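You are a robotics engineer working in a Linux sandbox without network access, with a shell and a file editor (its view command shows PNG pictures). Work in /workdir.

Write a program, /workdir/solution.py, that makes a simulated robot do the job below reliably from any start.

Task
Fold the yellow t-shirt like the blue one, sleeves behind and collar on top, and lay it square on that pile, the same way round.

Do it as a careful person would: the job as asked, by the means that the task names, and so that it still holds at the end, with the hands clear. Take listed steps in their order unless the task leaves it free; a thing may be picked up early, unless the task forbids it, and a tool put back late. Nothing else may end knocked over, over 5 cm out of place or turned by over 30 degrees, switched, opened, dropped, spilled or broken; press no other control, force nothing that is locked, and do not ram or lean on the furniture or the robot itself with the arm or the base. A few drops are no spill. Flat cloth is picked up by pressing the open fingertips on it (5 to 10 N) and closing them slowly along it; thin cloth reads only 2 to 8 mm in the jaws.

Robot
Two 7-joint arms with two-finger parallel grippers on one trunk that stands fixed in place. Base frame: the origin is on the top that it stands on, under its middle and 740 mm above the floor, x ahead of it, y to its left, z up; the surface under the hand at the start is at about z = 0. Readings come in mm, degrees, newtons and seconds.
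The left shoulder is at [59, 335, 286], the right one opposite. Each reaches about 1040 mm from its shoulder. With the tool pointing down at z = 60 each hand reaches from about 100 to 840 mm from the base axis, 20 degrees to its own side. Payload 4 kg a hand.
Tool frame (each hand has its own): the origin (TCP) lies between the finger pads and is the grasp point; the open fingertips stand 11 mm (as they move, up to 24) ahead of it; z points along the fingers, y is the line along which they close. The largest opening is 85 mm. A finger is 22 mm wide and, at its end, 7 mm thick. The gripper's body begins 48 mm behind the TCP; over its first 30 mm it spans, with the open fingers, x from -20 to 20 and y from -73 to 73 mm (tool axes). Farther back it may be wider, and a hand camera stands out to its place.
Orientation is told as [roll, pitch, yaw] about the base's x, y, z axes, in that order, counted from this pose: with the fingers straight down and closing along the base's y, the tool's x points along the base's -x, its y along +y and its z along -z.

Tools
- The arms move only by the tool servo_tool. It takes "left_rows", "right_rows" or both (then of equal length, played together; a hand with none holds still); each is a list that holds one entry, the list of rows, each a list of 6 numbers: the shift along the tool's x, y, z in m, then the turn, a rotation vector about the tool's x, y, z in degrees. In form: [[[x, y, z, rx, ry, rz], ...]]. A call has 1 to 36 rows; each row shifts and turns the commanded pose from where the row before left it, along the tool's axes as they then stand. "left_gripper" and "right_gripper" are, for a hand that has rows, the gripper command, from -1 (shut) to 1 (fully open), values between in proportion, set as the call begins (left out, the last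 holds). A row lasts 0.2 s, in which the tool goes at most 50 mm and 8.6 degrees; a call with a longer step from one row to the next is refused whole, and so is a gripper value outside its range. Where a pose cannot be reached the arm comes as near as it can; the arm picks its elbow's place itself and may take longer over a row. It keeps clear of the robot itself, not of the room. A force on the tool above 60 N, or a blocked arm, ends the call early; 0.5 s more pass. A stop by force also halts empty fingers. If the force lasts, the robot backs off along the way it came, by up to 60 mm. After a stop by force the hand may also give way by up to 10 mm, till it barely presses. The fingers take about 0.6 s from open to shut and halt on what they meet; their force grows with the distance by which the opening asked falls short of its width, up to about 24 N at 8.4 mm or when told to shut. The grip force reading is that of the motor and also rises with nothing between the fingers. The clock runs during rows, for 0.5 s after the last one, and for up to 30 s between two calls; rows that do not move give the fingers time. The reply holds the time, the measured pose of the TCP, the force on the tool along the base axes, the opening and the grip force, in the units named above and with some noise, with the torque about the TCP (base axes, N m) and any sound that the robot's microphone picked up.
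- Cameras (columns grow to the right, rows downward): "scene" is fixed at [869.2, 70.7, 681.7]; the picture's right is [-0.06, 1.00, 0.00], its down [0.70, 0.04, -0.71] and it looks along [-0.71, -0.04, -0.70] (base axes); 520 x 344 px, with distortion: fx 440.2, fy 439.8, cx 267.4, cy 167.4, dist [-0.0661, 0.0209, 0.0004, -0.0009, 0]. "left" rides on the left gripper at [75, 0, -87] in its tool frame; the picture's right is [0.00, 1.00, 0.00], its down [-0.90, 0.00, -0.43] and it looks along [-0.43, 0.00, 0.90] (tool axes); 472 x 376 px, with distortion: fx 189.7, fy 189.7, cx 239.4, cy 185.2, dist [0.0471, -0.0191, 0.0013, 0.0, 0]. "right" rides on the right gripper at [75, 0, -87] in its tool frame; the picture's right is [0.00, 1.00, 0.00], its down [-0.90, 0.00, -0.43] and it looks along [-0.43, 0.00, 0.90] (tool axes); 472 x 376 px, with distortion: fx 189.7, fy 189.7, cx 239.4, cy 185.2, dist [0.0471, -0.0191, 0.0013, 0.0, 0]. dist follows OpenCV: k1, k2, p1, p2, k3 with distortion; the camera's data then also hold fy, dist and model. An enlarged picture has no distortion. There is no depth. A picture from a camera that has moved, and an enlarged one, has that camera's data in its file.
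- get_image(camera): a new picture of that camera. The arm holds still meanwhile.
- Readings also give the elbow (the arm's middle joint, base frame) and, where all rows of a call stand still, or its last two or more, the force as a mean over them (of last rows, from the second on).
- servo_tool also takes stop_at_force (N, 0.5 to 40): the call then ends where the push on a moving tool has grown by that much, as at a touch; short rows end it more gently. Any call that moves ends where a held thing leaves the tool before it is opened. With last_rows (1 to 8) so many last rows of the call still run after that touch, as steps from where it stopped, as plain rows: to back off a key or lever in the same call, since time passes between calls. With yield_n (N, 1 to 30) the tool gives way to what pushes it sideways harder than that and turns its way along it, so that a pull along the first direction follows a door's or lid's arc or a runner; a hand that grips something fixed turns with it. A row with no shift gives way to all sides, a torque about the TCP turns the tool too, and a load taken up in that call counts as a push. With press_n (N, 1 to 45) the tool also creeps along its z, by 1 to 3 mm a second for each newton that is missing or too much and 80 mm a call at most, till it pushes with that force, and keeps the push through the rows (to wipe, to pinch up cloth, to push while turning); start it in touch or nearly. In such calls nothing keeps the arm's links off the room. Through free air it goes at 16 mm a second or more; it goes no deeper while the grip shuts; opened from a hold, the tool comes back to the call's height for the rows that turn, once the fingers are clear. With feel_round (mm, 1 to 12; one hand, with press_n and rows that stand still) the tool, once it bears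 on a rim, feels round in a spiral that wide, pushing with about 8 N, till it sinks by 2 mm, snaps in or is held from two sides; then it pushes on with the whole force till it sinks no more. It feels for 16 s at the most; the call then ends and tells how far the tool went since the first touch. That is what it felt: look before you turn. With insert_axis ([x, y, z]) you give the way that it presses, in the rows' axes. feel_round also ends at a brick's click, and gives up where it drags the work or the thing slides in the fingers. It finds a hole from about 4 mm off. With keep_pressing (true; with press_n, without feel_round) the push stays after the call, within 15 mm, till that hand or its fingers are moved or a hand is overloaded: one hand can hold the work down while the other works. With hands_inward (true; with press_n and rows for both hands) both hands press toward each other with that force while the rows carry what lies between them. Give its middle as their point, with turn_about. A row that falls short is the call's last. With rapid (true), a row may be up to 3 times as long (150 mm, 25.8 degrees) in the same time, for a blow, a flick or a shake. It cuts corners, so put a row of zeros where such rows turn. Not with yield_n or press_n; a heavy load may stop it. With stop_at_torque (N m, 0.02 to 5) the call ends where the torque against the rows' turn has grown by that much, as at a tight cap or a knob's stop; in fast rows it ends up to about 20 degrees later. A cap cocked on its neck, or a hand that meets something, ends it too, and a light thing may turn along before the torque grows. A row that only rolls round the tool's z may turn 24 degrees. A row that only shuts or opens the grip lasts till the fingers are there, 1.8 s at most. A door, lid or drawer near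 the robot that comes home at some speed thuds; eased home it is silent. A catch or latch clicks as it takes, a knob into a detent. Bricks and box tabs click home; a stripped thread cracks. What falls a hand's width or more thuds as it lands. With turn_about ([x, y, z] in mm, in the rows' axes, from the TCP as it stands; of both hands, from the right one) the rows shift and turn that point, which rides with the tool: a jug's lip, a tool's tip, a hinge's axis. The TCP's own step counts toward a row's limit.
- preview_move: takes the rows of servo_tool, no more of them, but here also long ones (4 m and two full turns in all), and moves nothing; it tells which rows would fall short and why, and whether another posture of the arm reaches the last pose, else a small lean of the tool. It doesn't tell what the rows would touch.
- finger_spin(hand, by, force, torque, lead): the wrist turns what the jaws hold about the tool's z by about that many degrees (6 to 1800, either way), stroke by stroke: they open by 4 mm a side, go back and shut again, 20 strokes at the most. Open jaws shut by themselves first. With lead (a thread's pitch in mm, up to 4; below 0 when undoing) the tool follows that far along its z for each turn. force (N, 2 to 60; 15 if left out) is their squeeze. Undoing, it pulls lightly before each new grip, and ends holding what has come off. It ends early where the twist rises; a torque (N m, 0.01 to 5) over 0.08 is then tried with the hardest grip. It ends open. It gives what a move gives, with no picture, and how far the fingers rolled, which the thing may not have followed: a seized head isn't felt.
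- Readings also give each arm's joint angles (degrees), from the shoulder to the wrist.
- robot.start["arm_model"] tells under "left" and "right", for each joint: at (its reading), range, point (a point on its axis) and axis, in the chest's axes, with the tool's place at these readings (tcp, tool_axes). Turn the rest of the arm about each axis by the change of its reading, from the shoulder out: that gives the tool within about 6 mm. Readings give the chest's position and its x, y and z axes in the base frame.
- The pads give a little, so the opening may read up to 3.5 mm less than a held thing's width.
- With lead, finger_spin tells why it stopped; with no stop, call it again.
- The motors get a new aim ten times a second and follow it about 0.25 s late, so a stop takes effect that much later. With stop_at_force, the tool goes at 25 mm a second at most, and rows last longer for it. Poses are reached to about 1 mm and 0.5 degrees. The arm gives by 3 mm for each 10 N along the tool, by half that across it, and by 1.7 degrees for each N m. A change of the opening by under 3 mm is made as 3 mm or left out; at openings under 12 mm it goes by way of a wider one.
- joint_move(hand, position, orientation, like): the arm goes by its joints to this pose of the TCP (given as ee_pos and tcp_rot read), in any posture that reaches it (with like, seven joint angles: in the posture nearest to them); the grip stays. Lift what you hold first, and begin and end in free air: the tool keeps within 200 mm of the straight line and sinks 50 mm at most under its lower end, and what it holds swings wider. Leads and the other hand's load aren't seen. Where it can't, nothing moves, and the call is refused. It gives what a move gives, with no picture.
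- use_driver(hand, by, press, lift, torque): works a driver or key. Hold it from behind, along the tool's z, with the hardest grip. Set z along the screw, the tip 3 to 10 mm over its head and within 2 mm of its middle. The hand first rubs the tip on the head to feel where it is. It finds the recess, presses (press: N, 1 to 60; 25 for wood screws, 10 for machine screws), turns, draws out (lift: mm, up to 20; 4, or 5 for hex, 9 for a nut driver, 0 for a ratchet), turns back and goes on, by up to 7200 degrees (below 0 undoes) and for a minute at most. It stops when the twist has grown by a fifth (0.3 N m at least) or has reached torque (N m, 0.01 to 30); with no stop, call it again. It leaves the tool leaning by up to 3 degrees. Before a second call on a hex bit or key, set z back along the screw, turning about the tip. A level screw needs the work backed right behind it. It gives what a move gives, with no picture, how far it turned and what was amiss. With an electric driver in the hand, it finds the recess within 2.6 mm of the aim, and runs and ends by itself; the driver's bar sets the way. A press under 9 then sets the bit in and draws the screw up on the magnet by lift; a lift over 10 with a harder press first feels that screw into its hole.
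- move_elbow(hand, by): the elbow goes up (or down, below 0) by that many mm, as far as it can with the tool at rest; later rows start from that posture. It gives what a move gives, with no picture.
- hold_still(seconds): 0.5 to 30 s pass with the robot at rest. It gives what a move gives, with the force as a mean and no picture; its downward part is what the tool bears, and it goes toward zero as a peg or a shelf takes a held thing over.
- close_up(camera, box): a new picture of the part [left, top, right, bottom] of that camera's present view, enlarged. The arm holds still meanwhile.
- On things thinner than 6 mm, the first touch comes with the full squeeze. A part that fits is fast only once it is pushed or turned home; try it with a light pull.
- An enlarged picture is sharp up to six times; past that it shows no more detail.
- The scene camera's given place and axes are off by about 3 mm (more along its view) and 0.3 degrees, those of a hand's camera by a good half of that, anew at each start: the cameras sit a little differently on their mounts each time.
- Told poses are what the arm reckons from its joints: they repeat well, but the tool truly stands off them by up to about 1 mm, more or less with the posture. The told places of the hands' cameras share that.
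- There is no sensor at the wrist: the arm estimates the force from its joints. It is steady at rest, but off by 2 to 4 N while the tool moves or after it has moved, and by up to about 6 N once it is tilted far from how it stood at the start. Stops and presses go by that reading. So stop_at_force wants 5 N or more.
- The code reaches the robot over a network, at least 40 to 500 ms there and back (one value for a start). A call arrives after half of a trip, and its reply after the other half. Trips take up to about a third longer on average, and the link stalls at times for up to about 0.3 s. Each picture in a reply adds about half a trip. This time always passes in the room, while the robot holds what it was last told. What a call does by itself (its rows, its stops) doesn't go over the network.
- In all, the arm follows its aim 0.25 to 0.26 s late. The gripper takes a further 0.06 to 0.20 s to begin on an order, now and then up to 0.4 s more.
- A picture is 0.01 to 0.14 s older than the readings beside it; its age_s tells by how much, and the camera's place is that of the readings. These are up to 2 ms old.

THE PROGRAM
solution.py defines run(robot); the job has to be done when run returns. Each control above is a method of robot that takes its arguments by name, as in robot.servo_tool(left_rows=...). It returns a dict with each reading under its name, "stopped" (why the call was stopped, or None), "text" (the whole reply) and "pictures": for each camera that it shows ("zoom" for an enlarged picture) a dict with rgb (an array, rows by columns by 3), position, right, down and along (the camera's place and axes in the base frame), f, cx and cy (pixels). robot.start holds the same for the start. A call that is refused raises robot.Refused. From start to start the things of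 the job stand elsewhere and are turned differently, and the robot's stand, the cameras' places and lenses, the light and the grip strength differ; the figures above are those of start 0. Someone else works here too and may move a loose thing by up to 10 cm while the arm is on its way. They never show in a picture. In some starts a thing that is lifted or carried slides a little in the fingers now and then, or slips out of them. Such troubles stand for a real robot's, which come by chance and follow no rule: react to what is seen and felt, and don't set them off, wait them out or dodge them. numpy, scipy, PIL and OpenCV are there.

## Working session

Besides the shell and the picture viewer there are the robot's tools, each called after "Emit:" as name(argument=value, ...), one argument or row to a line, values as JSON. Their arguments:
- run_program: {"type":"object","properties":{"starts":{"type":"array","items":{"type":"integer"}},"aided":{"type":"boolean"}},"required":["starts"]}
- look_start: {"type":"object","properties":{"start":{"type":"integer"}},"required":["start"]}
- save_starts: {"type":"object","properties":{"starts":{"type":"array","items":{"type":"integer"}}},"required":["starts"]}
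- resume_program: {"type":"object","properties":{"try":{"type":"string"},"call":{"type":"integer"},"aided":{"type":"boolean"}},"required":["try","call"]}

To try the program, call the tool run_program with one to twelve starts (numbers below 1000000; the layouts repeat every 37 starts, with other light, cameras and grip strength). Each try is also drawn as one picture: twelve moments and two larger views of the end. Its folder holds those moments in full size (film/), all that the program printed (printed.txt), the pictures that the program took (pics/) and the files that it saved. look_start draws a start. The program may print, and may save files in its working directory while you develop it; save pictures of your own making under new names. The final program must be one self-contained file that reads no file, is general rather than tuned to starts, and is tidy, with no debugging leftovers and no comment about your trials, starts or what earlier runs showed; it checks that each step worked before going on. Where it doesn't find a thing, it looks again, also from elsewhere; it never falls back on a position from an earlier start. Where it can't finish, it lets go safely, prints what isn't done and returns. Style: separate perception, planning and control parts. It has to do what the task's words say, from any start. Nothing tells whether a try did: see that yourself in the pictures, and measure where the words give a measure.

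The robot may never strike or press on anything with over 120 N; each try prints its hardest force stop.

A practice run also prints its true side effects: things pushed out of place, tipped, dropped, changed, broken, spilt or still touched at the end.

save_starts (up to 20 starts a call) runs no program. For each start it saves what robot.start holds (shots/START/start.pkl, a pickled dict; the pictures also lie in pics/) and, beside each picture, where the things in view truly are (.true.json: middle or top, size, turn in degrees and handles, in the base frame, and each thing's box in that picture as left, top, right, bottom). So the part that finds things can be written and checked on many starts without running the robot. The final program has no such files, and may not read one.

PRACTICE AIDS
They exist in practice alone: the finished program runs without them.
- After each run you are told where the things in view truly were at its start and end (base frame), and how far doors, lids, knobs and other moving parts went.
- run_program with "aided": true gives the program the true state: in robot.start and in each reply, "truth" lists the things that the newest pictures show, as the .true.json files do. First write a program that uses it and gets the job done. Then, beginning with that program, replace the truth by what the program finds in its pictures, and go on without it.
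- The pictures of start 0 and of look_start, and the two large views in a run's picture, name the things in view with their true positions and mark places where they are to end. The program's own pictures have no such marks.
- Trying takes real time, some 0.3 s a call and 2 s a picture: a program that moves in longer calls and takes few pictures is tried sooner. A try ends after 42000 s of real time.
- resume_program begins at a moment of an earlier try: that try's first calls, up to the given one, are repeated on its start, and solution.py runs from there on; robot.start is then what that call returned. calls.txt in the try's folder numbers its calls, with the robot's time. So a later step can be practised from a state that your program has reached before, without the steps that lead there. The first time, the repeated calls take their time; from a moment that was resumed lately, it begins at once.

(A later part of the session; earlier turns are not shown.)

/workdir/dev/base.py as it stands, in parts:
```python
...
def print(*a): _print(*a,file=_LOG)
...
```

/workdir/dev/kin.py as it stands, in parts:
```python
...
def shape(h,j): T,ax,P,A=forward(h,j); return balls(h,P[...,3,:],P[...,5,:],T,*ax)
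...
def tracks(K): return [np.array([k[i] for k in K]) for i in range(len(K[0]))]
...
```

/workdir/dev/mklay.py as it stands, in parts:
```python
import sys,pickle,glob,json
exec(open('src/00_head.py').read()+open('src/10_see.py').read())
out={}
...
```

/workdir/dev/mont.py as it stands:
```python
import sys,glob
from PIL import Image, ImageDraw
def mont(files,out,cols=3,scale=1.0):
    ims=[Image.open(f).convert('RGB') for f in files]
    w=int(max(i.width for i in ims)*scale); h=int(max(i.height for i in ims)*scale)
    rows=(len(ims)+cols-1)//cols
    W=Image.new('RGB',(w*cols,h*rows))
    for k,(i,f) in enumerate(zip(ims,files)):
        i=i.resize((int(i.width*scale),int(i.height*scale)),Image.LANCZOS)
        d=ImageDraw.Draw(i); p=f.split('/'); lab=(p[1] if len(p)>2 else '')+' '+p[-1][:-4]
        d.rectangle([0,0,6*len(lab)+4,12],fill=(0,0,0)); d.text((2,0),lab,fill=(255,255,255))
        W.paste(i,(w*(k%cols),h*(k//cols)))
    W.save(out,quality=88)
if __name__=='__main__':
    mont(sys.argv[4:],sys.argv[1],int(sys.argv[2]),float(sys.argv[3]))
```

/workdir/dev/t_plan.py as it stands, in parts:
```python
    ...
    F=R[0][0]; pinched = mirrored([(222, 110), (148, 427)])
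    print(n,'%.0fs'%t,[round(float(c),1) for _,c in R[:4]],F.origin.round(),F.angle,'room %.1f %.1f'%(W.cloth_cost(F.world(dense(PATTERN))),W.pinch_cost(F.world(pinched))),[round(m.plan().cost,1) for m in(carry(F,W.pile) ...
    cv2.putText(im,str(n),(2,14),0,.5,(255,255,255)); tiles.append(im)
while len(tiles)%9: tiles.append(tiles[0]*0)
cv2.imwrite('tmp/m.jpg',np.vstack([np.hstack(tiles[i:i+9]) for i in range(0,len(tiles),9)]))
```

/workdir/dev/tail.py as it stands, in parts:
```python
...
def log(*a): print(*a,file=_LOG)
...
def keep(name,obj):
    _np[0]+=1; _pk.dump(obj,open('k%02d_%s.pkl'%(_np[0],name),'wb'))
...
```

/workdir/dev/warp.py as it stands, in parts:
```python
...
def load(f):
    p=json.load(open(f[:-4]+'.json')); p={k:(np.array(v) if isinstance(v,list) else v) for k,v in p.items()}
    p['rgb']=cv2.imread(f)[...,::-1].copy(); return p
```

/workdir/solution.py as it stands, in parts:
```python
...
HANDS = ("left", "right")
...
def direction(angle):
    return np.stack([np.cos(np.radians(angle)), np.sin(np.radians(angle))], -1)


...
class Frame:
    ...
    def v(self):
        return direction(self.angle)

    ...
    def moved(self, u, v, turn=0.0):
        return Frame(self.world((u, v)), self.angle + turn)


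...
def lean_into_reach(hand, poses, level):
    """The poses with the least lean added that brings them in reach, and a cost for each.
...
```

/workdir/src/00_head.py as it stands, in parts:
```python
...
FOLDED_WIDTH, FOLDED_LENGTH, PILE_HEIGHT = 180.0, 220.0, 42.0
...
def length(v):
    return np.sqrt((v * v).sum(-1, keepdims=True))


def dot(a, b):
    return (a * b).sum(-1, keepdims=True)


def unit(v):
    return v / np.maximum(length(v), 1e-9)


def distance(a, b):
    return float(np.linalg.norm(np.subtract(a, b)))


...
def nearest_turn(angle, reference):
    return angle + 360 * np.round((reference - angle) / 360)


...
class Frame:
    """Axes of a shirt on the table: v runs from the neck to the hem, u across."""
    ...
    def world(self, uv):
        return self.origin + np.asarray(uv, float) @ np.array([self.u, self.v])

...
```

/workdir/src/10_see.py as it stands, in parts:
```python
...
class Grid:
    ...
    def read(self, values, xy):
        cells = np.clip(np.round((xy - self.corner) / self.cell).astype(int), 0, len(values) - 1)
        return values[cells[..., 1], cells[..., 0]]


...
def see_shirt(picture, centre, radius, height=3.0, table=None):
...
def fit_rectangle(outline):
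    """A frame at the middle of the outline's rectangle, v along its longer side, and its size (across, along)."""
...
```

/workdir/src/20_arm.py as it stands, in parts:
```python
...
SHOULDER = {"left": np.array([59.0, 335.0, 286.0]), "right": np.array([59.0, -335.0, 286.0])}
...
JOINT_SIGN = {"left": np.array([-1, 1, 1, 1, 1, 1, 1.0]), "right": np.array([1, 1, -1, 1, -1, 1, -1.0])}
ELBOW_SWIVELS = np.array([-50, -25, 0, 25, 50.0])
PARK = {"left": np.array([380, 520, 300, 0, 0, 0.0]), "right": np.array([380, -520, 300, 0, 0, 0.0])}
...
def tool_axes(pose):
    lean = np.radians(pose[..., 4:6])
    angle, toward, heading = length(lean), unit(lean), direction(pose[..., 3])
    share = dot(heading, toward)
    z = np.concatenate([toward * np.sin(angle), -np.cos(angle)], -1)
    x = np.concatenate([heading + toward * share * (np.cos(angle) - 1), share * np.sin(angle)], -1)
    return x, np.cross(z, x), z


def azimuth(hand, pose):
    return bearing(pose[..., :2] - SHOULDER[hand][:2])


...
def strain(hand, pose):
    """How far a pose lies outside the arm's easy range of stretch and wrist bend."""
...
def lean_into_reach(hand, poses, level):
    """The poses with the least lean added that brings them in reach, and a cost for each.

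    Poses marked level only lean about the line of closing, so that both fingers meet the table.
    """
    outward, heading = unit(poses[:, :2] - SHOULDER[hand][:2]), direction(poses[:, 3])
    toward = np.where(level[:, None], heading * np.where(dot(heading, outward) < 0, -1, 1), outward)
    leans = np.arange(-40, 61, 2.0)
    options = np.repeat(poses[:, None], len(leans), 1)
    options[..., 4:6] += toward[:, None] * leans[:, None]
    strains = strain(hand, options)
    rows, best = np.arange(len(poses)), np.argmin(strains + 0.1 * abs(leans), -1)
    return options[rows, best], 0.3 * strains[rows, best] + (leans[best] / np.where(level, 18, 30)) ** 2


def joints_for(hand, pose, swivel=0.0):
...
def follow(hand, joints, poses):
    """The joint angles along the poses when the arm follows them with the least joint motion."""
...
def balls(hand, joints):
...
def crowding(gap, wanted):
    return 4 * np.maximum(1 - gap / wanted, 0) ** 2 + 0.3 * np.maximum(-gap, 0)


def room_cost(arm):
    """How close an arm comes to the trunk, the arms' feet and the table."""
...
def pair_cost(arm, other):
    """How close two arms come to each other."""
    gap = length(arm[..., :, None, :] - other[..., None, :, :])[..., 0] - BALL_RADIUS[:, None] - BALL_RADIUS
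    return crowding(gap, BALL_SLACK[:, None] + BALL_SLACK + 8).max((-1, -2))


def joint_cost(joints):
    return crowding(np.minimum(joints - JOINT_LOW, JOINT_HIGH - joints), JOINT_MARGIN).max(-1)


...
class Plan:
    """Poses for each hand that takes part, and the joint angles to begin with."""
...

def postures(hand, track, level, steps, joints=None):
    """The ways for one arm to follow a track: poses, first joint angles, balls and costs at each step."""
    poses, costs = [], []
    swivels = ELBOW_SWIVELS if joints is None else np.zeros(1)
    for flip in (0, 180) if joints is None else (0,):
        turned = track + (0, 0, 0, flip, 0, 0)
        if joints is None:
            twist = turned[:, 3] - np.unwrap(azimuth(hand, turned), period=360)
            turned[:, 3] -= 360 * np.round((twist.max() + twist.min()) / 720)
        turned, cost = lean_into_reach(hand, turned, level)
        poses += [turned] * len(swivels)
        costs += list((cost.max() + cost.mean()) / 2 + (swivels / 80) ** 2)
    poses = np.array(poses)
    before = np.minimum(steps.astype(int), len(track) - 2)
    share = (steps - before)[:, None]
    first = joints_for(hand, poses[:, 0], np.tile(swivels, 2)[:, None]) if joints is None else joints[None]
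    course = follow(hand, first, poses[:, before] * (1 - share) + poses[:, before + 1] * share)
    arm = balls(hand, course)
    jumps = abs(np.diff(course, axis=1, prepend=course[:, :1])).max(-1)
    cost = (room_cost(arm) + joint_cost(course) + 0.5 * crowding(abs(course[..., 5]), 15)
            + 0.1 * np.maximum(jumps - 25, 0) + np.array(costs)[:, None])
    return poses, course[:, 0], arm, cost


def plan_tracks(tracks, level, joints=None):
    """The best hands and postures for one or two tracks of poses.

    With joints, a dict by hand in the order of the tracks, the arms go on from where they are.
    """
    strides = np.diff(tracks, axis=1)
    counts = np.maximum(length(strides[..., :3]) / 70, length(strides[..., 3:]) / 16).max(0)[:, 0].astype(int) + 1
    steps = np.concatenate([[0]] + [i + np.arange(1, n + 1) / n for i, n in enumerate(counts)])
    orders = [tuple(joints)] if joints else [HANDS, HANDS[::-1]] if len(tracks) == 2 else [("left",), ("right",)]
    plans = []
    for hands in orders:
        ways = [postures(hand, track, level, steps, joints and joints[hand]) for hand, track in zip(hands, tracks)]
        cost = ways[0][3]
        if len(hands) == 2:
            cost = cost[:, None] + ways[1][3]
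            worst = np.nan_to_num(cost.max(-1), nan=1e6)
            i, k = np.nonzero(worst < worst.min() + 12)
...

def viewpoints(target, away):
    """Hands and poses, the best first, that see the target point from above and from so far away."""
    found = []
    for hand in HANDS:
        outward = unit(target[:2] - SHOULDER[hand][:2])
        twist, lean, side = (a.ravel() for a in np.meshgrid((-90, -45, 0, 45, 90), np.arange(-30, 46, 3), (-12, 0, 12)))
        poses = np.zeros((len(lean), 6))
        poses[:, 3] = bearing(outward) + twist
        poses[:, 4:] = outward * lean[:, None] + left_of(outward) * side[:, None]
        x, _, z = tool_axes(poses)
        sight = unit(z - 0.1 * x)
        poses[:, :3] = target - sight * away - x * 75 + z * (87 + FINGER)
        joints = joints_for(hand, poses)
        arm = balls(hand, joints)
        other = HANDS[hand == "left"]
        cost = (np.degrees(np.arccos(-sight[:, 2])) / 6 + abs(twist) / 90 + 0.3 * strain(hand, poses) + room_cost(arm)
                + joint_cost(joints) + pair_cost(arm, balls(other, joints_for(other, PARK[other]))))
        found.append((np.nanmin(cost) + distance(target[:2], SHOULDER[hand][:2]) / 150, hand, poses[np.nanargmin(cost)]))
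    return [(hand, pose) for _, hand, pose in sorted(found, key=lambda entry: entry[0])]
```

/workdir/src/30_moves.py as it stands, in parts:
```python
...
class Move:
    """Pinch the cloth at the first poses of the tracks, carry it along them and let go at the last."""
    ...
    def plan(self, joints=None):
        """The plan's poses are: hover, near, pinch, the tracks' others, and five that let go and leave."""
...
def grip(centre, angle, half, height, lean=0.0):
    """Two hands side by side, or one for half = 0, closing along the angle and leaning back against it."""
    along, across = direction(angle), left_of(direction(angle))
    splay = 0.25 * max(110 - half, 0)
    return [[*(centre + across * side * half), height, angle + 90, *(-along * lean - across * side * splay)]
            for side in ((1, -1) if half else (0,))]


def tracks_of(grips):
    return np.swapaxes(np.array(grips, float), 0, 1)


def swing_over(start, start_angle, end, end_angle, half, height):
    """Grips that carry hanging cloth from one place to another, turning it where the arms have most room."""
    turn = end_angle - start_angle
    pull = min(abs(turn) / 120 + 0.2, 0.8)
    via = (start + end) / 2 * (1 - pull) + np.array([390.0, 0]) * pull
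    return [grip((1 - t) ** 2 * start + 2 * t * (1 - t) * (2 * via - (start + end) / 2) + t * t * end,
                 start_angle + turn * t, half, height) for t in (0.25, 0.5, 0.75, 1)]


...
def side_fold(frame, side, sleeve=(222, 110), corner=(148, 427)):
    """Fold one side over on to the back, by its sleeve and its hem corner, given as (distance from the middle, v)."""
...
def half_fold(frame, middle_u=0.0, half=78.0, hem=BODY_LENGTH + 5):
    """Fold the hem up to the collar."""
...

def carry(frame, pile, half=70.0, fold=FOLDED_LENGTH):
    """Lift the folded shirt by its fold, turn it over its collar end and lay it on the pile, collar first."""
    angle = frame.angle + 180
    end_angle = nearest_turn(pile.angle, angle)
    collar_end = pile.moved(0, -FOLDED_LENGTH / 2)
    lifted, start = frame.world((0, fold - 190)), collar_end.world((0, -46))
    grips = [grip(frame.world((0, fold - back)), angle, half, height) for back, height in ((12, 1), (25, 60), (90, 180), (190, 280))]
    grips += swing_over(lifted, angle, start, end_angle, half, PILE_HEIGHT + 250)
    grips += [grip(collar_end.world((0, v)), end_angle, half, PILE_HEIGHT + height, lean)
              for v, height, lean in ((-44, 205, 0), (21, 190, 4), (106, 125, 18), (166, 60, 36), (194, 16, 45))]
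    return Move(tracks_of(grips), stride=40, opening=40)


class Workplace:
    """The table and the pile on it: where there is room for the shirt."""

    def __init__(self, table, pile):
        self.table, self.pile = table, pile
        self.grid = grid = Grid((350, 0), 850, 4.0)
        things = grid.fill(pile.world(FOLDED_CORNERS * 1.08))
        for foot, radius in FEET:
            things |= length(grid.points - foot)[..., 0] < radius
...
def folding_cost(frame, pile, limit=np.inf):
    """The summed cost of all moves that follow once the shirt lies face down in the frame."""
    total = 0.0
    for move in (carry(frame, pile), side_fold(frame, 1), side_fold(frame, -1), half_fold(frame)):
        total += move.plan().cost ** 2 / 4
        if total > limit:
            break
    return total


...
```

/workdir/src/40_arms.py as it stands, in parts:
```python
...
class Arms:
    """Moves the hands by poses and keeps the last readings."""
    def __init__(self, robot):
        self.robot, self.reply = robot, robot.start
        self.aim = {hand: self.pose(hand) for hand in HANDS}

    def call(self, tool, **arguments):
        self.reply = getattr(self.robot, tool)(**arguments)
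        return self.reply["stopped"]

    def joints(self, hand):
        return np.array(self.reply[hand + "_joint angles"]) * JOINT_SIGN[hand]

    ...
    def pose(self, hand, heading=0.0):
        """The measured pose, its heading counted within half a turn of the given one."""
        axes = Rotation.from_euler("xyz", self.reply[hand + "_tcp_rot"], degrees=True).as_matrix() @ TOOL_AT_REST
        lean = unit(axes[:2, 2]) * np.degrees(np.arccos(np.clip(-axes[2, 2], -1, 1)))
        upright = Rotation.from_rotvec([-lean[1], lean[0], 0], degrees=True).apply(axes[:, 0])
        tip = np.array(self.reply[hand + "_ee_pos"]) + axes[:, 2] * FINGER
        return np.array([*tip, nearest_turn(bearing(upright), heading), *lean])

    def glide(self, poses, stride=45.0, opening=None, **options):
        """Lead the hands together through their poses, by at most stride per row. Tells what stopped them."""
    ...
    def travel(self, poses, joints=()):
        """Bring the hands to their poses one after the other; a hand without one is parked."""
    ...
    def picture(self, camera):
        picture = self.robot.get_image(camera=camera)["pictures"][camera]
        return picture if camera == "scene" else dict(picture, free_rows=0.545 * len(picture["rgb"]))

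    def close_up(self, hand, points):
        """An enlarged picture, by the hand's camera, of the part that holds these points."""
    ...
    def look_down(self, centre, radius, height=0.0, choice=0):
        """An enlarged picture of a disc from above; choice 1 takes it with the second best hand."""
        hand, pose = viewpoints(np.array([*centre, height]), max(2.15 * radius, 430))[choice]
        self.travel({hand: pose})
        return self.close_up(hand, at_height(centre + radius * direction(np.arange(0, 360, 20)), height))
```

View /workdir/tmp/m.jpg

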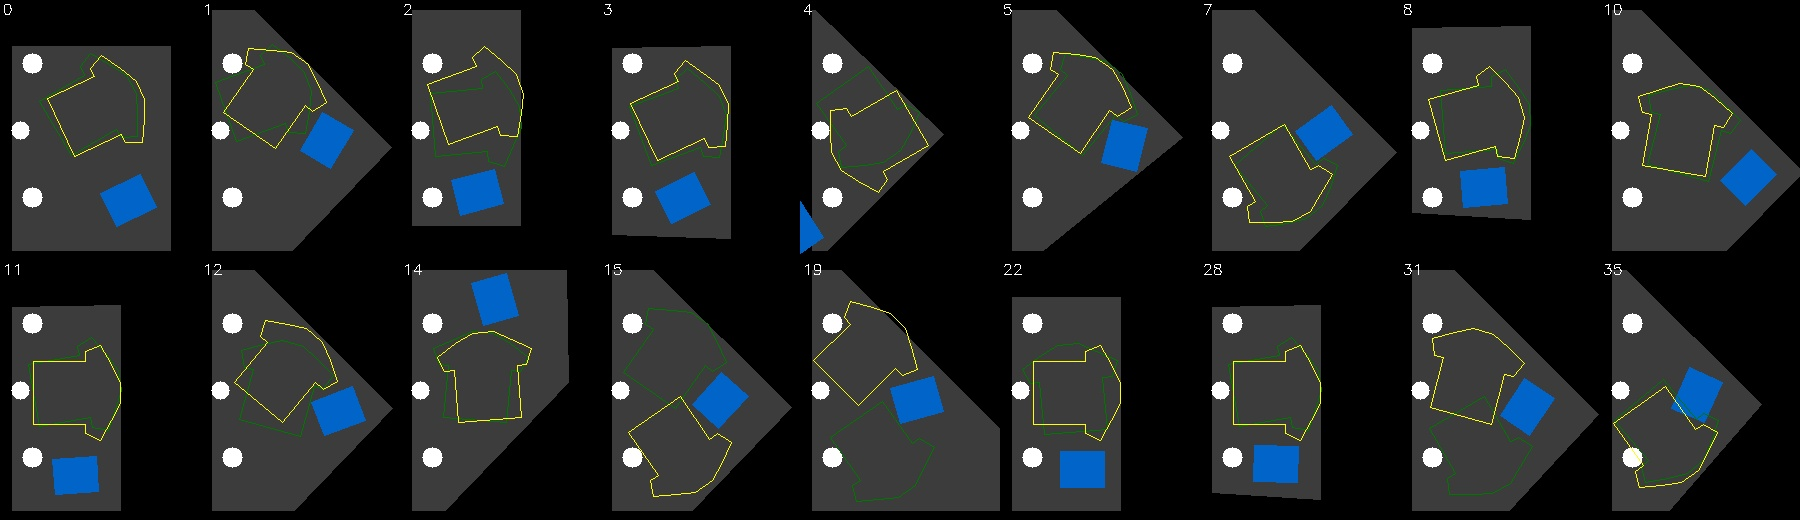

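```bash
cd /workdir; cat > dev/why.py <<'EOF'
def why(P):
    np.set_printoptions(precision=0,suppress=True,linewidth=220)
    hs=list(P.poses); n=len(P.poses[hs[0]]); st=np.arange(0,n-1+1e-9,1/4); b=np.minimum(st.astype(int),n-2); sh=(st-b)[:,None]
    J={h:follow(h,P.joints[h],P.poses[h][b]*(1-sh)+P.poses[h][b+1]*sh) for h in hs}; B={h:balls(h,J[h]) for h in hs}
    pc=pair_cost(*B.values()) if len(hs)==2 else st*0
    print('cost %.1f'%P.cost)
    for i in range(0,len(st),4):
        k=slice(i,i+4); row=[(room_cost(B[h])[k].max(),joint_cost(J[h])[k].max(),strain(h,P.poses[h][i//4])) for h in hs]
        if max(pc[k].max(),np.max(row))>2.5: print(' ',i//4,'pair %.0f'%pc[k].max(),*[f"{h[0]} {P.poses[h][i//4]} r/j/s {np.array(r)} J{J[h][i]}" for h,r in zip(hs,row)])
EOF
cat > tmp/t.py <<'EOF'
import sys,pickle,time
exec(''.join(open('src/'+f).read() for f in('00_head.py','10_see.py','20_arm.py','30_moves.py'))+open('dev/why.py').read())
LL=pickle.load(open('tmp/layouts.pkl','rb'))
for n,o,a,m in((3,(516,-176),155,'c'),(11,(501,12),180,'c'),(1,(395,-359),125,'c'),(14,(311,-290),85,'c'),(2,(499,-231),160,'h')):
    F=Frame(np.array(o,float),a); print(n); why((carry(F,Frame(*LL[n]['pile'])) if m=='c' else half_fold(F)).plan())
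EOF
python3 tmp/t.py | sed 's/  */ /g; s/\. / /g; s/\.\]/]/g'
```

```text
3
cost 27.6
 9 pair 1 l [203 468 292 64 -4 -9] r/j/s [0 0 0] J[-53 -34 58 112 20 92 -65] r [142 342 292 64 4 9] r/j/s [22 0 0] J[ 81 50 17 29 -18 93 25]
 10 pair 0 l [205 467 247 64 -4 -9] r/j/s [0 0 0] J[-55 -35 64 119 22 84 -65] r [144 342 247 64 4 9] r/j/s [27 0 0] J[ 79 49 17 40 -17 83 26]
11
cost 50.4
 8 pair 0 l [228 361 292 87 -1 -10] r/j/s [0 0 0] J[ -68 -39 44 119 17 86 -117] r [221 221 292 87 1 10] r/j/s [3 0 0] J[ 45 38 56 66 -32 81 7]
 9 pair 0 l [125 506 292 86 -1 -10] r/j/s [0 1 0] J[ -55 -60 41 114 28 112 -105] r [115 366 292 86 1 14] r/j/s [41 0 0] J[ 73 52 49 33 -41 89 12]
 10 pair 0 l [127 506 247 86 -1 -10] r/j/s [0 0 0] J[ -56 -64 44 121 31 107 -106] r [117 366 247 86 1 10] r/j/s [49 0 0] J[ 74 56 48 32 -41 91 11]
 15 pair 0 l [365 489 59 86 -46 -7] r/j/s [0 3 0] J[-130 -78 109 78 49 114 -112] r [356 349 59 86 -36 31] r/j/s [0 0 0] J[ 35 86 69 29 -22 75 -32]
 16 pair 0 l [367 489 60 86 -46 -7] r/j/s [0 3 0] J[-131 -78 109 77 49 114 -112] r [357 349 60 86 -36 31] r/j/s [0 0 0] J[ 35 86 69 29 -22 76 -32]
 17 pair 0 l [369 490 62 86 -46 -7] r/j/s [0 4 0] J[-131 -78 108 77 49 114 -112] r [359 348 62 86 -35 33] r/j/s [0 0 0] J[ 33 85 70 34 -22 72 -32]
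 18 pair 0 l [382 492 75 86 -46 -7] r/j/s [0 6 0] J[-132 -77 108 73 48 117 -110] r [372 344 75 86 -35 33] r/j/s [0 0 0] J[ 33 84 70 31 -22 75 -33]
 19 pair 0 l [404 495 96 86 -46 -7] r/j/s [0 7 0] J[-135 -76 108 67 48 121 -108] r [393 338 96 86 -34 35] r/j/s [0 0 0] J[ 32 83 70 31 -22 75 -33]
1
cost 16.1
 0 pair 3 r [ 333 -148 171 35 -8 -6] r/j/s [0 0 0] J[-15 43 82 107 -38 79 44] l [ 218 -229 171 -145 8 6] r/j/s [1 0 0] J[-79 46 -0 58 9 80 64]
 1 pair 13 r [ 333 -148 31 35 -8 -6] r/j/s [0 0 0] J[ -7 55 67 117 -54 63 54] l [ 218 -229 31 -145 8 6] r/j/s [1 0 0] J[-80 55 0 68 10 62 61]
 2 pair 14 r [ 333 -148 1 35 -8 -6] r/j/s [0 0 0] J[ -6 58 64 118 -58 60 57] l [ 218 -229 1 -145 8 6] r/j/s [1 0 0] J[-80 57 1 69 10 59 60]
 3 pair 6 r [ 340 -159 60 35 -8 -6] r/j/s [0 0 0] J[-11 52 71 115 -50 66 50] l [ 226 -239 60 -145 8 6] r/j/s [0 0 0] J[-79 54 0 63 10 67 62]
 4 pair 4 r [ 378 -212 180 35 -8 -6] r/j/s [0 0 0] J[-26 43 83 105 -39 83 33] l [ 263 -293 180 -145 9 4] r/j/s [0 0 0] J[-77 57 -0 34 10 91 68]
 5 pair 3 r [ 435 -294 280 35 -8 -6] r/j/s [0 0 0] J[-37 40 87 87 -38 100 14] l [ 320 -375 280 -145 16 -17] r/j/s [0 0 0] J[-75 50 1 34 11 75 70]
 11 pair 9 r [546 162 232 31 1 10] r/j/s [0 0 0] J[ 29 62 67 30 -52 95 28] l [ 426 90 232 -149 7 9] r/j/s [0 0 0] J[-45 21 5 91 10 69 105]
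 12 pair 14 r [590 89 167 31 -10 17] r/j/s [0 0 0] J[ 15 69 73 35 -46 92 19] l [ 470 17 167 -149 -1 21] r/j/s [0 0 0] J[-49 46 5 62 10 87 102]
 13 pair 9 r [621 38 102 31 -20 30] r/j/s [0 0 0] J[ 4 80 79 30 -39 92 5] l [ 501 -34 102 -149 -1 28] r/j/s [0 0 0] J[-51 66 6 36 12 100 101]
14
cost 299.6
 0 pair 0 r [399 -89 171 -5 -10 1] r/j/s [0 0 0] J[ -9 47 74 93 -36 79 74] l [259 -77 171 -5 10 -1] r/j/s [46 0 0] J[-115 45 77 100 -41 65 -24]
 1 pair 0 r [399 -89 31 -5 -10 1] r/j/s [0 0 0] J[ -5 58 63 102 -48 62 81] l [259 -77 31 -5 10 -1] r/j/s [39 0 0] J[-109 55 63 109 -57 48 -14]
 2 pair 0 r [399 -89 1 -5 -10 1] r/j/s [0 0 0] J[ -4 60 61 103 -51 59 82] l [259 -77 1 -5 10 -1] r/j/s [40 0 0] J[-107 57 60 109 -61 45 -12]
 3 pair 0 r [ 398 -102 60 -5 -10 1] r/j/s [0 0 0] J[ -8 55 66 102 -45 65 79] l [258 -90 60 -5 10 -1] r/j/s [45 0 0] J[-110 54 66 105 -53 52 -18]
 4 pair 0 r [ 392 -167 180 -5 -10 1] r/j/s [0 0 0] J[-23 43 78 100 -34 78 68] l [ 253 -154 180 -5 10 -1] r/j/s [41 0 0] J[-111 50 73 84 -43 73 -32]
 5 pair 0 r [ 383 -266 280 -5 -10 1] r/j/s [0 0 0] J[-44 35 90 95 -27 92 53] l [ 244 -254 280 -5 10 -1] r/j/s [44 0 0] J[-98 53 71 45 -43 97 -48]
 6 pair 0 r [ 414 -219 292 -8 -10 1] r/j/s [0 0 0] J[-32 37 84 86 -28 95 59] l [ 275 -200 292 -8 10 -1] r/j/s [31 0 0] J[-101 48 73 58 -40 92 -37]
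 7 pair 0 r [ 441 -213 292 -10 -10 2] r/j/s [0 0 0] J[-28 39 81 81 -29 96 60] l [ 303 -187 292 -10 10 -2] r/j/s [27 0 0] J[-98 47 72 60 -39 90 -31]
 8 pair 0 r [ 463 -247 292 -13 -10 2] r/j/s [0 0 0] J[-31 40 79 78 -31 98 57] l [ 327 -215 292 -13 10 -2] r/j/s [16 0 0] J[-91 50 69 50 -42 93 -30]
 11 pair 0 r [ 464 -388 232 -16 -9 7] r/j/s [0 0 0] J[-53 46 82 87 -35 91 44] l [ 329 -349 232 -16 15 -10] r/j/s [11 0 0] J[-88 61 66 34 -48 85 -40]
 12 pair 5 r [ 440 -469 167 -16 -5 20] r/j/s [0 0 0] J[-72 58 85 92 -37 83 30] l [ 306 -431 167 -16 24 -16] r/j/s [31 0 0] J[-94 71 69 32 -47 71 -50]
 13 pair 56 r [ 424 -527 102 -16 0 37] r/j/s [0 0 0] J[-83 75 83 86 -37 85 14] l [ 289 -489 102 -16 35 -22] r/j/s [34 0 0] J[-99 81 75 30 -45 59 -62]
 14 pair 63 r [ 416 -554 58 -16 3 46] r/j/s [0 0 0] J[-85 84 82 79 -37 88 5] l [ 282 -515 58 -16 37 -18] r/j/s [24 50 45] J[-86 89 79 -6 -41 76 -80]
 15 pair 66 r [ 416 -555 59 -16 3 46] r/j/s [0 0 0] J[-85 84 82 78 -37 88 5] l [ 281 -516 59 -16 37 -18] r/j/s [14 37 46] J[-84 89 81 -11 -41 79 -82]
 16 pair 66 r [ 416 -556 60 -16 3 46] r/j/s [0 0 0] J[-85 84 82 78 -37 89 4] l [ 281 -517 60 -16 37 -18] r/j/s [ 9 51 47] J[-82 89 81 -15 -41 80 -83]
 17 pair 62 r [ 416 -558 62 -16 3 46] r/j/s [0 0 0] J[-85 84 82 78 -37 89 4] l [ 279 -519 62 -16 37 -18] r/j/s [25 53 49] J[-82 89 82 -15 -42 80 -84]
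 18 pair 40 r [ 415 -572 75 -16 3 46] r/j/s [0 0 0] J[-85 83 83 75 -36 92 3] l [ 273 -531 75 -16 36 -18] r/j/s [ 51 330 61] J[-100 86 83 25 -44 69 -65]
 19 pair 30 r [ 414 -594 96 -16 3 46] r/j/s [0 0 0] J[-85 82 83 70 -35 96 2] l [ 263 -550 96 -16 35 -18] r/j/s [15 5 80] J[-137 80 79 112 -50 31 -29]
 20 pair 0 r [ 414 -594 228 -16 1 23] r/j/s [0 0 0] J[-84 59 89 77 -36 96 13] l [ 263 -550 228 -16 24 -38] r/j/s [23 0 0] J[-97 73 78 30 -62 55 -53]
2
cost 13.8
 1 pair 1 l [115 -8 30 70 -3 -8] r/j/s [0 0 0] J[ -74 29 -4 132 -11 13 -136] r [ 62 -155 30 -110 -6 -17] r/j/s [9 0 0] J[-57 -44 120 137 49 51 134]
 2 pair 1 l [115 -8 0 70 -3 -8] r/j/s [0 0 0] J[ -73 34 -5 133 -12 7 -135] r [ 62 -155 0 -110 -6 -17] r/j/s [11 0 0] J[-60 -49 126 138 56 47 128]
```

```bash
cd /workdir; sed -n 60,68p runs/015_start37/calls.txt | cut -c1-150; grep -n "close_up" runs/015_start111/calls.txt | cut -c1-100
cat > dev/g2.py <<'EOF'

def perform(a,move,mid=None):
    plan=move.plan(); P=plan.poses; log('cost',plan.cost)
    a.travel({h:p[0] for h,p in P.items()},plan.joints)
    a.glide({h:p[1:2] for h,p in P.items()},70,move.opening); a.glide({h:p[2:3] for h,p in P.items()},15)
    r=max(0,(move.opening-34)/6)
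    a.glide({h:[p[2]+(0,0,dz,0,0,0) for dz in(-.5+r/2,-1+r,-.5+r,r,.5+r)] for h,p in P.items()},opening=0,rapid=False)
    if mid: a.glide({h:p[3:mid] for h,p in P.items()},move.stride); a.picture('scene'); a.robot.close_up(camera='scene',box=[200,20,520,232])
    a.glide({h:p[(mid or 3):-6] for h,p in P.items()},move.stride)
    a.glide({h:p[-6:] for h,p in P.items()},75,30)
def run(robot):
    a=Arms(robot); a.call('hold_still',seconds=.5); a.aim={h:a.pose(h) for h in HANDS}
    c=np.array([526,-29.]); s=see_shirt(a.look_down(c,180,20),c,180,15); F,size=fit_rectangle(s.outline)
    if F.v[0]>0: F=F.moved(0,0,180)
    log(F,size); F=F.moved(0,-size[1]/2); pile=Frame(np.array([540,350.]),-26)
    perform(a,carry(F,pile,0,size[1]),9)
    p=a.look_down(pile.origin,180,60); keep('e',p)
    a.travel(dict(left=lean_into_reach('left',np.array([[400,150,130,50,*(direction(50)*50)]]),np.array([False]))[0][0])); robot.close_up(camera='left',box=[100,30,380,253])
EOF
cat > dev/mk.sh <<'EOF'
#!/bin/bash
# mk.sh [extra files...]: dev build
cd /workdir; cat src/*.py "$@" dev/tail.py > solution.py
EOF
chmod +x dev/mk.sh; sed -i 's/^        self.aim = {hand: self.pose(hand) for hand in HANDS}/        self.aim = {hand: self.pose(hand) for hand in HANDS}/' src/40_arms.py; dev/mk.sh dev/g2.py
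```

```text
60 211.4 s joint_move
61 212.8 s joint_move
62 213.1 s close_up
16:16 52.5 s close_up
26:26 87.8 s close_up
40:40 151.7 s close_up
50:50 186.6 s close_up
62:62 224.9 s close_up
66:66 230.6 s close_up
```

```bash
cd /workdir; sed -n 42,48p runs/015_start37/calls.txt | cut -c1-150; head -3 runs/015_start37/calls.txt
```

```text
42 157.7 s servo_tool
43 160.4 s joint_move
44 169.0 s joint_move
45 169.2 s get_image
46 169.5 s close_up
47 173.3 s joint_move
48 179.7 s joint_move
1 4.6 s servo_tool
2 7.4 s servo_tool
3 9.5 s servo_tool
```

Emit:
resume_program(
  try="runs/015_start37",
  call=44,
  aided=true,
)

```text
start 37: the program ran to its end; ended at 228 s after 20 calls; force stops 0; side effects: none; picture: runs/017_start37/film.png
truly, at the start (base frame, mm): yellow t-shirt middle [473.0, 36.0, 31.0], its own corners (two of the hem, then the upper outer ends) [[505.0, 41.0, 2.0], [478.0, 53.0, 1.0], [419.0, 128.0, 1.0], [476.0, -69.0, 2.0]], the middle of its top edge [427.0, 11.0, 2.0], 21% lying open; folded blue t-shirt middle [540.0, 350.0, 31.0], turned 64.0 degrees; folded red t-shirt middle [536.0, 356.0, 10.0], turned 61.0 degrees
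truly, at the end (base frame, mm): yellow t-shirt middle [533.0, 349.0, 57.0], its own corners (two of the hem, then the upper outer ends) [[433.0, 351.0, 47.0], [460.0, 469.0, 25.0], [502.0, 337.0, 66.0], [532.0, 412.0, 55.0]], the middle of its top edge [424.0, 371.0, 49.0], 26% lying open; folded blue t-shirt middle [540.0, 350.0, 31.0], turned 64.0 degrees; folded red t-shirt middle [536.0, 356.0, 10.0], turned 61.0 degrees
```

```bash
cd /workdir; ls runs/017_start37/pics | grep png | tr '\n' ' '; cut -c1-170 runs/017_start37/log.txt; python3 dev/mont.py tmp/m.jpg 4 0.9 $(ls runs/017_start37/pics/*zoom.png)
```

```text
069_right.png 070_zoom.png 078_scene.png 079_zoom.png 084_left.png 085_zoom.png 087_zoom.png # 1 hold_ 1s t 170.2 
# 2 joint 6s t 179.2  l[380, 520, 324] F[0.6, -1.2, 0.4] w24.1
# 3 joint 3s t 182.8  r[470, -66, 356] F[-0.2, -0.4, -0.1] w24.4
# 4 pic right {'top_z': 36.0, 'lies_open': 0.26, 'own_corners': [[634.0, -53.0, 4.0], [639.0, 7.0, 5.0], [534.0, -65.0, 21.0], [533.0, 28.0, 7.0]], 'neck': [630.0, -37.0,
Frame(origin=array([530.90784928, -32.08892627]), angle=np.float64(178.55659260343884)) [176.49810845 209.25427473]
cost 0.38730158730158737
# 6 joint 2s t 187.1  r[380, -520, 324] F[-0.6, 0.2, -1.8] w24.4
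# 7 joint 6s t 196.2  l[439, -30, 194] F[2.2, -0.9, -0.1] w24.1
# 8 servo 3s t 197.3  l[439, -30, 56] F[0.8, -0.3, 1.4] w40.0
# 9 servo 11s t 198.4  l[440, -31, 29] F[0.7, 0.9, 5.5] w40.3
# 10 servo 31s t 200.5  l[441, -31, 29] F[1.6, -0.2, 4.7] w4.1
# 11 servo 60s t 205.4  l[417, 248, 316] F[0.8, -0.6, -3.8] w4.1
# 12 pic scene {'top_z': 313.0, 'lies_open': 0.11, 'own_corners': [[433.0, 187.0, 100.0], [460.0, 293.0, 67.0], [415.0, 202.0, 189.0], [422.0, 281.0, 173.0]], 'neck': [42
# 14 servo 57s t 210.9  l[624, 306, 79] F[1.3, 0.8, -0.8] w4.1
# 15 servo 14s t 213.8  l[653, 292, 251] F[0.8, -0.7, 0.1] w29.6
# 16 joint 4s t 218.8  l[473, 348, 395] F[1.5, 0.5, -0.3] w29.9
# 17 pic left {'top_z': 93.0, 'lies_open': 0.26, 'own_corners': [[433.0, 351.0, 47.0], [460.0, 469.0, 25.0], [502.0, 337.0, 66.0], [532.0, 412.0, 55.0]], 'neck': [424.0, 
# 19 joint 6s t 227.9  l[388, 136, 145] F[-1.2, 3.3, 1.7] w29.9
END real 212 s
```

View /workdir/tmp/m.jpg

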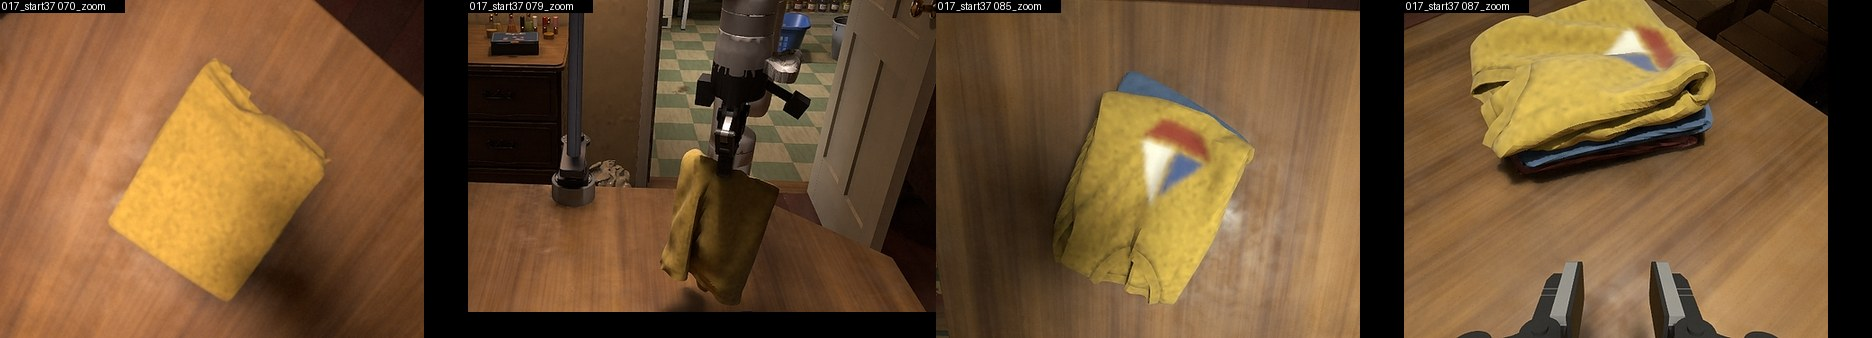

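```bash
cd /workdir
python3 - <<'EOF'
s=open('src/20_arm.py').read()
s=s.replace("ELBOW_SWIVELS = np.array([-50, -25, 0, 25, 50.0])","ELBOW_SWIVELS = np.array([-65, -32, 0, 32, 65.0])\nSIDE_LEANS = (-18, 0, 18)")
s=s.replace("""    return options[rows, best], 0.3 * strains[rows, best] + (leans[best] / np.where(level, 18, 30)) ** 2""","""    poses = options[rows, best]
    return poses, 0.3 * strains[rows, best] + np.where(level, length(poses[:, 4:])[:, 0] / 20, leans[best] / 32) ** 2""")
i=s.index('def postures('); k=s.index('def viewpoints(')
s=s[:i]+'''def postures(hand, track, level, steps, joints=None):
    """The ways for one arm to follow a track: poses, first joint angles, balls and costs at each step."""
    free = joints is None
    swivels = ELBOW_SWIVELS if free else np.zeros(1)
    poses, costs = [], []
    for side_lean in SIDE_LEANS if free else (0,):
        leaning = track.copy()
        leaning[:, 4:] += direction(track[:, 3]) * side_lean
        leaning, cost = lean_into_reach(hand, leaning, level)
        for flip in (0, 180) if free else (0,):
            turned = leaning + (0, 0, 0, flip, 0, 0)
            twist = turned[:, 3] - np.unwrap(azimuth(hand, turned), period=360)
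            turned[:, 3] -= 360 * np.round((twist.max() + twist.min()) / 720) * free
            poses += [turned] * len(swivels)
            costs += list((cost.max() + cost.mean()) / 2 + (swivels / 90) ** 2 + (side_lean / 40) ** 2)
    poses = np.array(poses)
    before = np.minimum(steps.astype(int), len(track) - 2)
    share = (steps - before)[:, None]
    first = joints_for(hand, poses[:, 0], np.resize(swivels, len(poses))[:, None]) if free else joints[None]
    course = follow(hand, first, poses[:, before] * (1 - share) + poses[:, before + 1] * share)
    arm = balls(hand, course)
    jumps = abs(np.diff(course, axis=1, prepend=course[:, :1])).max(-1)
    cost = (room_cost(arm) + joint_cost(course) + 0.5 * crowding(abs(course[..., 5]), 15)
            + 0.1 * np.maximum(jumps - 25, 0) + np.array(costs)[:, None])
    return poses, course[:, 0], arm, np.nan_to_num(cost, nan=1e6)


def plan_tracks(tracks, level, joints=None):
    """The best hands and postures for one or two tracks of poses.

    With joints, a dict by hand in the order of the tracks, the arms go on from where they are.
    """
    strides = np.diff(tracks, axis=1)
    counts = np.maximum(length(strides[..., :3]) / 80, length(strides[..., 3:]) / 18).max(0)[:, 0].astype(int) + 1
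    steps = np.concatenate([[0]] + [i + np.arange(1, n + 1) / n for i, n in enumerate(counts)])
    orders = [tuple(joints)] if joints else [HANDS, HANDS[::-1]] if len(tracks) == 2 else [("left",), ("right",)]

    def crossing(hands):
        return sum(length(track[:, :2] - SHOULDER[hand][:2]).mean() for hand, track in zip(hands, tracks))

    best = Plan(np.inf, {}, {})
    for hands in sorted(orders, key=crossing):
        if len(hands) == 2 and crossing(hands) > min(map(crossing, orders)) + 0.8 * distance(*tracks[:, 0, :2]):
            continue
        ways = [postures(hand, track, level, steps, joints and joints[hand]) for hand, track in zip(hands, tracks)]
        alone = ways[0][3] if len(hands) == 1 else ways[0][3][:, None] + ways[1][3]
        ranking = np.argsort(alone.max(-1), axis=None)[:360]
        for batch in np.array_split(ranking, len(ranking) // 20 + 1):
            picks = np.unravel_index(batch, alone.shape[:-1])
            cost = alone[picks]
            if cost[0].max() > best.cost:
                break
            if len(hands) == 2:
                cost = cost + pair_cost(ways[0][2][picks[0]], ways[1][2][picks[1]])
            i = np.nanargmin(cost.max(-1))
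            if cost[i].max() < best.cost:
                best = Plan(float(cost[i].max()), {h: way[0][pick[i]] for h, way, pick in zip(hands, ways, picks)},
                            {h: way[1][pick[i]] for h, way, pick in zip(hands, ways, picks)})
    return best


'''+s[k:]
s=s.replace('''def dot(a, b)''','''def dot(a, b)''')
s=s.replace("np.cross","cross")
open('src/20_arm.py','w').write(s)
s=open('src/00_head.py').read()
s=s.replace('''def unit(v):''','''def cross(a, b):
    return a[..., [1, 2, 0]] * b[..., [2, 0, 1]] - a[..., [2, 0, 1]] * b[..., [1, 2, 0]]


def unit(v):''').replace("return np.sqrt((v * v).sum(-1, keepdims=True))","return np.sqrt(np.einsum(\"...i,...i\", v, v))[..., None]")
open('src/00_head.py','w').write(s)
s=open('src/30_moves.py').read()
i=s.index('def carry('); k=s.index('class Workplace')
s=s[:i]+'''def carry(frame, pile, half=70.0, fold=FOLDED_LENGTH, touch=-15, hang_lean=0, end_lean=45):
    """Lift the folded shirt by its fold, turn it over its collar end and lay it on the pile, collar first."""
    angle = frame.angle + 180
    end_angle = nearest_turn(pile.angle, angle)
    collar_end = pile.moved(0, -FOLDED_LENGTH / 2)
    lifted, start = frame.world((0, fold - 150)), collar_end.world((0, touch))
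    grips = [grip(frame.world((0, fold - back)), angle, half, height) for back, height in ((12, 1), (25, 60), (90, 180), (150, 270))]
    grips += swing_over(lifted, angle, start, end_angle, half, PILE_HEIGHT + 250, hang_lean)
    grips += [grip(collar_end.world((0, v)), end_angle, half, PILE_HEIGHT + height, hang_lean + (end_lean - hang_lean) * share)
              for v, height, share in ((touch + 2, 205, 0), (35, 188, 0.1), (112, 125, 0.4), (168, 60, 0.8), (196, 16, 1))]
    return Move(tracks_of(grips), stride=40, opening=40)


def best_carry(frame, pile, *grasp):
    """The carry, with its plan, in the manner that suits the arms."""
    best = None
    for extra, *manner in ((0, -15, 0, 45), (0.5, 5, 35, 45), (1, -15, 0, 20), (2, 15, 30, 25), (3, -15, -20, 0)):
        if best is None or extra + 2 < best[2].cost + best[0]:
            move = carry(frame, pile, *(grasp or (70.0, FOLDED_LENGTH)), *manner)
            plan = move.plan()
            if best is None or extra + plan.cost < best[0] + best[2].cost:
                best = extra, move, plan
    return best


'''+s[k:]
s=s.replace("def swing_over(start, start_angle, end, end_angle, half, height):","def swing_over(start, start_angle, end, end_angle, half, height, lean=0.0):").replace("start_angle + turn * t, half, height) for","start_angle + turn * t, half, height, lean * t) for")
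s=s.replace("""    total = 0.0
    for move in (carry(frame, pile), side_fold(frame, 1), side_fold(frame, -1), half_fold(frame)):
        total += move.plan().cost ** 2 / 4
        if total > limit:
            break
    return total""","""    total = 0.0
    for move in (half_fold(frame), side_fold(frame, 1), side_fold(frame, -1)):
        total += move.plan().cost ** 2 / 4
        if total > limit:
            return total + 50
    extra, _, plan = best_carry(frame, pile)
    return total + min(extra + plan.cost ** 2 / 4, 40)""")
open('src/30_moves.py','w').write(s)
s=open('dev/t_plan.py').read()
s=s.replace("for m in(carry(F,W.pile),side_fold(F,1),side_fold(F,-1),half_fold(F))]","for m in(side_fold(F,1),side_fold(F,-1),half_fold(F))],[(b[0],round(b[2].cost,1)) for b in [best_carry(F,W.pile)]]").replace("'tmp/m.jpg'","'tmp/m%s.jpg'%sys.argv[1]")
open('dev/t_plan.py','w').write(s)
EOF
export OMP_NUM_THREADS=1; (python3 dev/t_plan.py 0 1 2 3 4 5 7 8 10 > tmp/a.txt &  python3 dev/t_plan.py 11 12 14 15 19 22 28 31 35 > tmp/b.txt; wait); cat tmp/a.txt tmp/b.txt
```

```text
0 8s [0.9, 0.9, 1.0, 1.1] [ 692. -127.] 175.0 room 0.0 0.0 [0.8, 0.0, 1.2] [(0, 1.3)]
1 6s [5.6, 6.7, 7.7, 10.6] [431. 467.] 235.0 room 0.1 0.0 [0.3, 0.4, 3.3] [(0.5, 3.0)]
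2 4s [11.7, 11.9, 13.5, 13.9] [ 437. -329.] 145.0 room 0.5 1.6 [3.5, 0.4, 3.9] [(0, 3.3)]
3 6s [1.9, 2.1, 2.6, 3.2] [ 261. -259.] 75.0 room 0.0 0.3 [0.7, 1.4, 1.3] [(0.5, 0.3)]
4 14s [44.1, 44.8, 44.8, 45.1] [ 355. -117.] 120.0 room 0.0 0.9 [2.6, 1.4, 1.9] [(1, 41.9)]
5 6s [4.7, 6.4, 6.6, 7.3] [ 419. -335.] 125.0 room 1.0 0.4 [2.0, 0.8, 1.7] [(0, 2.3)]
7 4s [4.6, 4.7, 4.8, 5.6] [497. 431.] 225.0 room 0.1 0.0 [0.7, 1.3, 3.2] [(0, 2.3)]
8 5s [1.6, 2.1, 3.0, 3.1] [ 256. -299.] 80.0 room 0.0 0.0 [0.9, 1.0, 2.0] [(0, 0.6)]
10 9s [1.5, 1.7, 1.8, 2.0] [ 429. -169.] 110.0 room 0.0 0.0 [1.2, 0.9, 0.5] [(0, 1.9)]
11 5s [11.8, 11.9, 12.6, 13.5] [183.  73.] 290.0 room 0.3 0.3 [1.3, 2.2, 5.7] [(0.5, 1.8)]
12 5s [2.7, 4.6, 4.7, 5.7] [ 470. -275.] 130.0 room 0.2 0.0 [1.3, 0.8, 1.3] [(0, 2.4)]
14 17s [3.9, 5.0, 5.3, 5.4] [ 311. -290.] 85.0 room 0.0 0.0 [0.8, 0.8, 0.8] [(1, 3.1)]
15 4s [6.0, 7.8, 8.2, 9.9] [ 395. -359.] 125.0 room 1.2 0.4 [2.6, 1.5, 1.7] [(0, 2.3)]
19 4s [8.9, 11.0, 12.3, 14.7] [422. 443.] 230.0 room 2.0 0.0 [0.4, 0.8, 3.7] [(0, 3.7)]
22 5s [6.4, 12.3, 15.4, 16.9] [ 413. -332.] 140.0 room 0.2 1.1 [1.4, 0.7, 3.2] [(0, 2.8)]
28 4s [8.5, 11.9, 12.0, 15.0] [ 447. -229.] 150.0 room 0.1 0.3 [1.6, 1.4, 4.7] [(0.5, 1.9)]
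31 5s [4.6, 6.2, 7.9, 8.0] [ 419. -335.] 125.0 room 0.9 0.4 [2.0, 0.8, 1.7] [(0, 2.4)]
35 4s [28.5, 36.7, 47.5, 91.6] [401. 419.] 225.0 room 19.0 0.6 [0.4, 1.1, 2.9] [(0.5, 4.9)]
```

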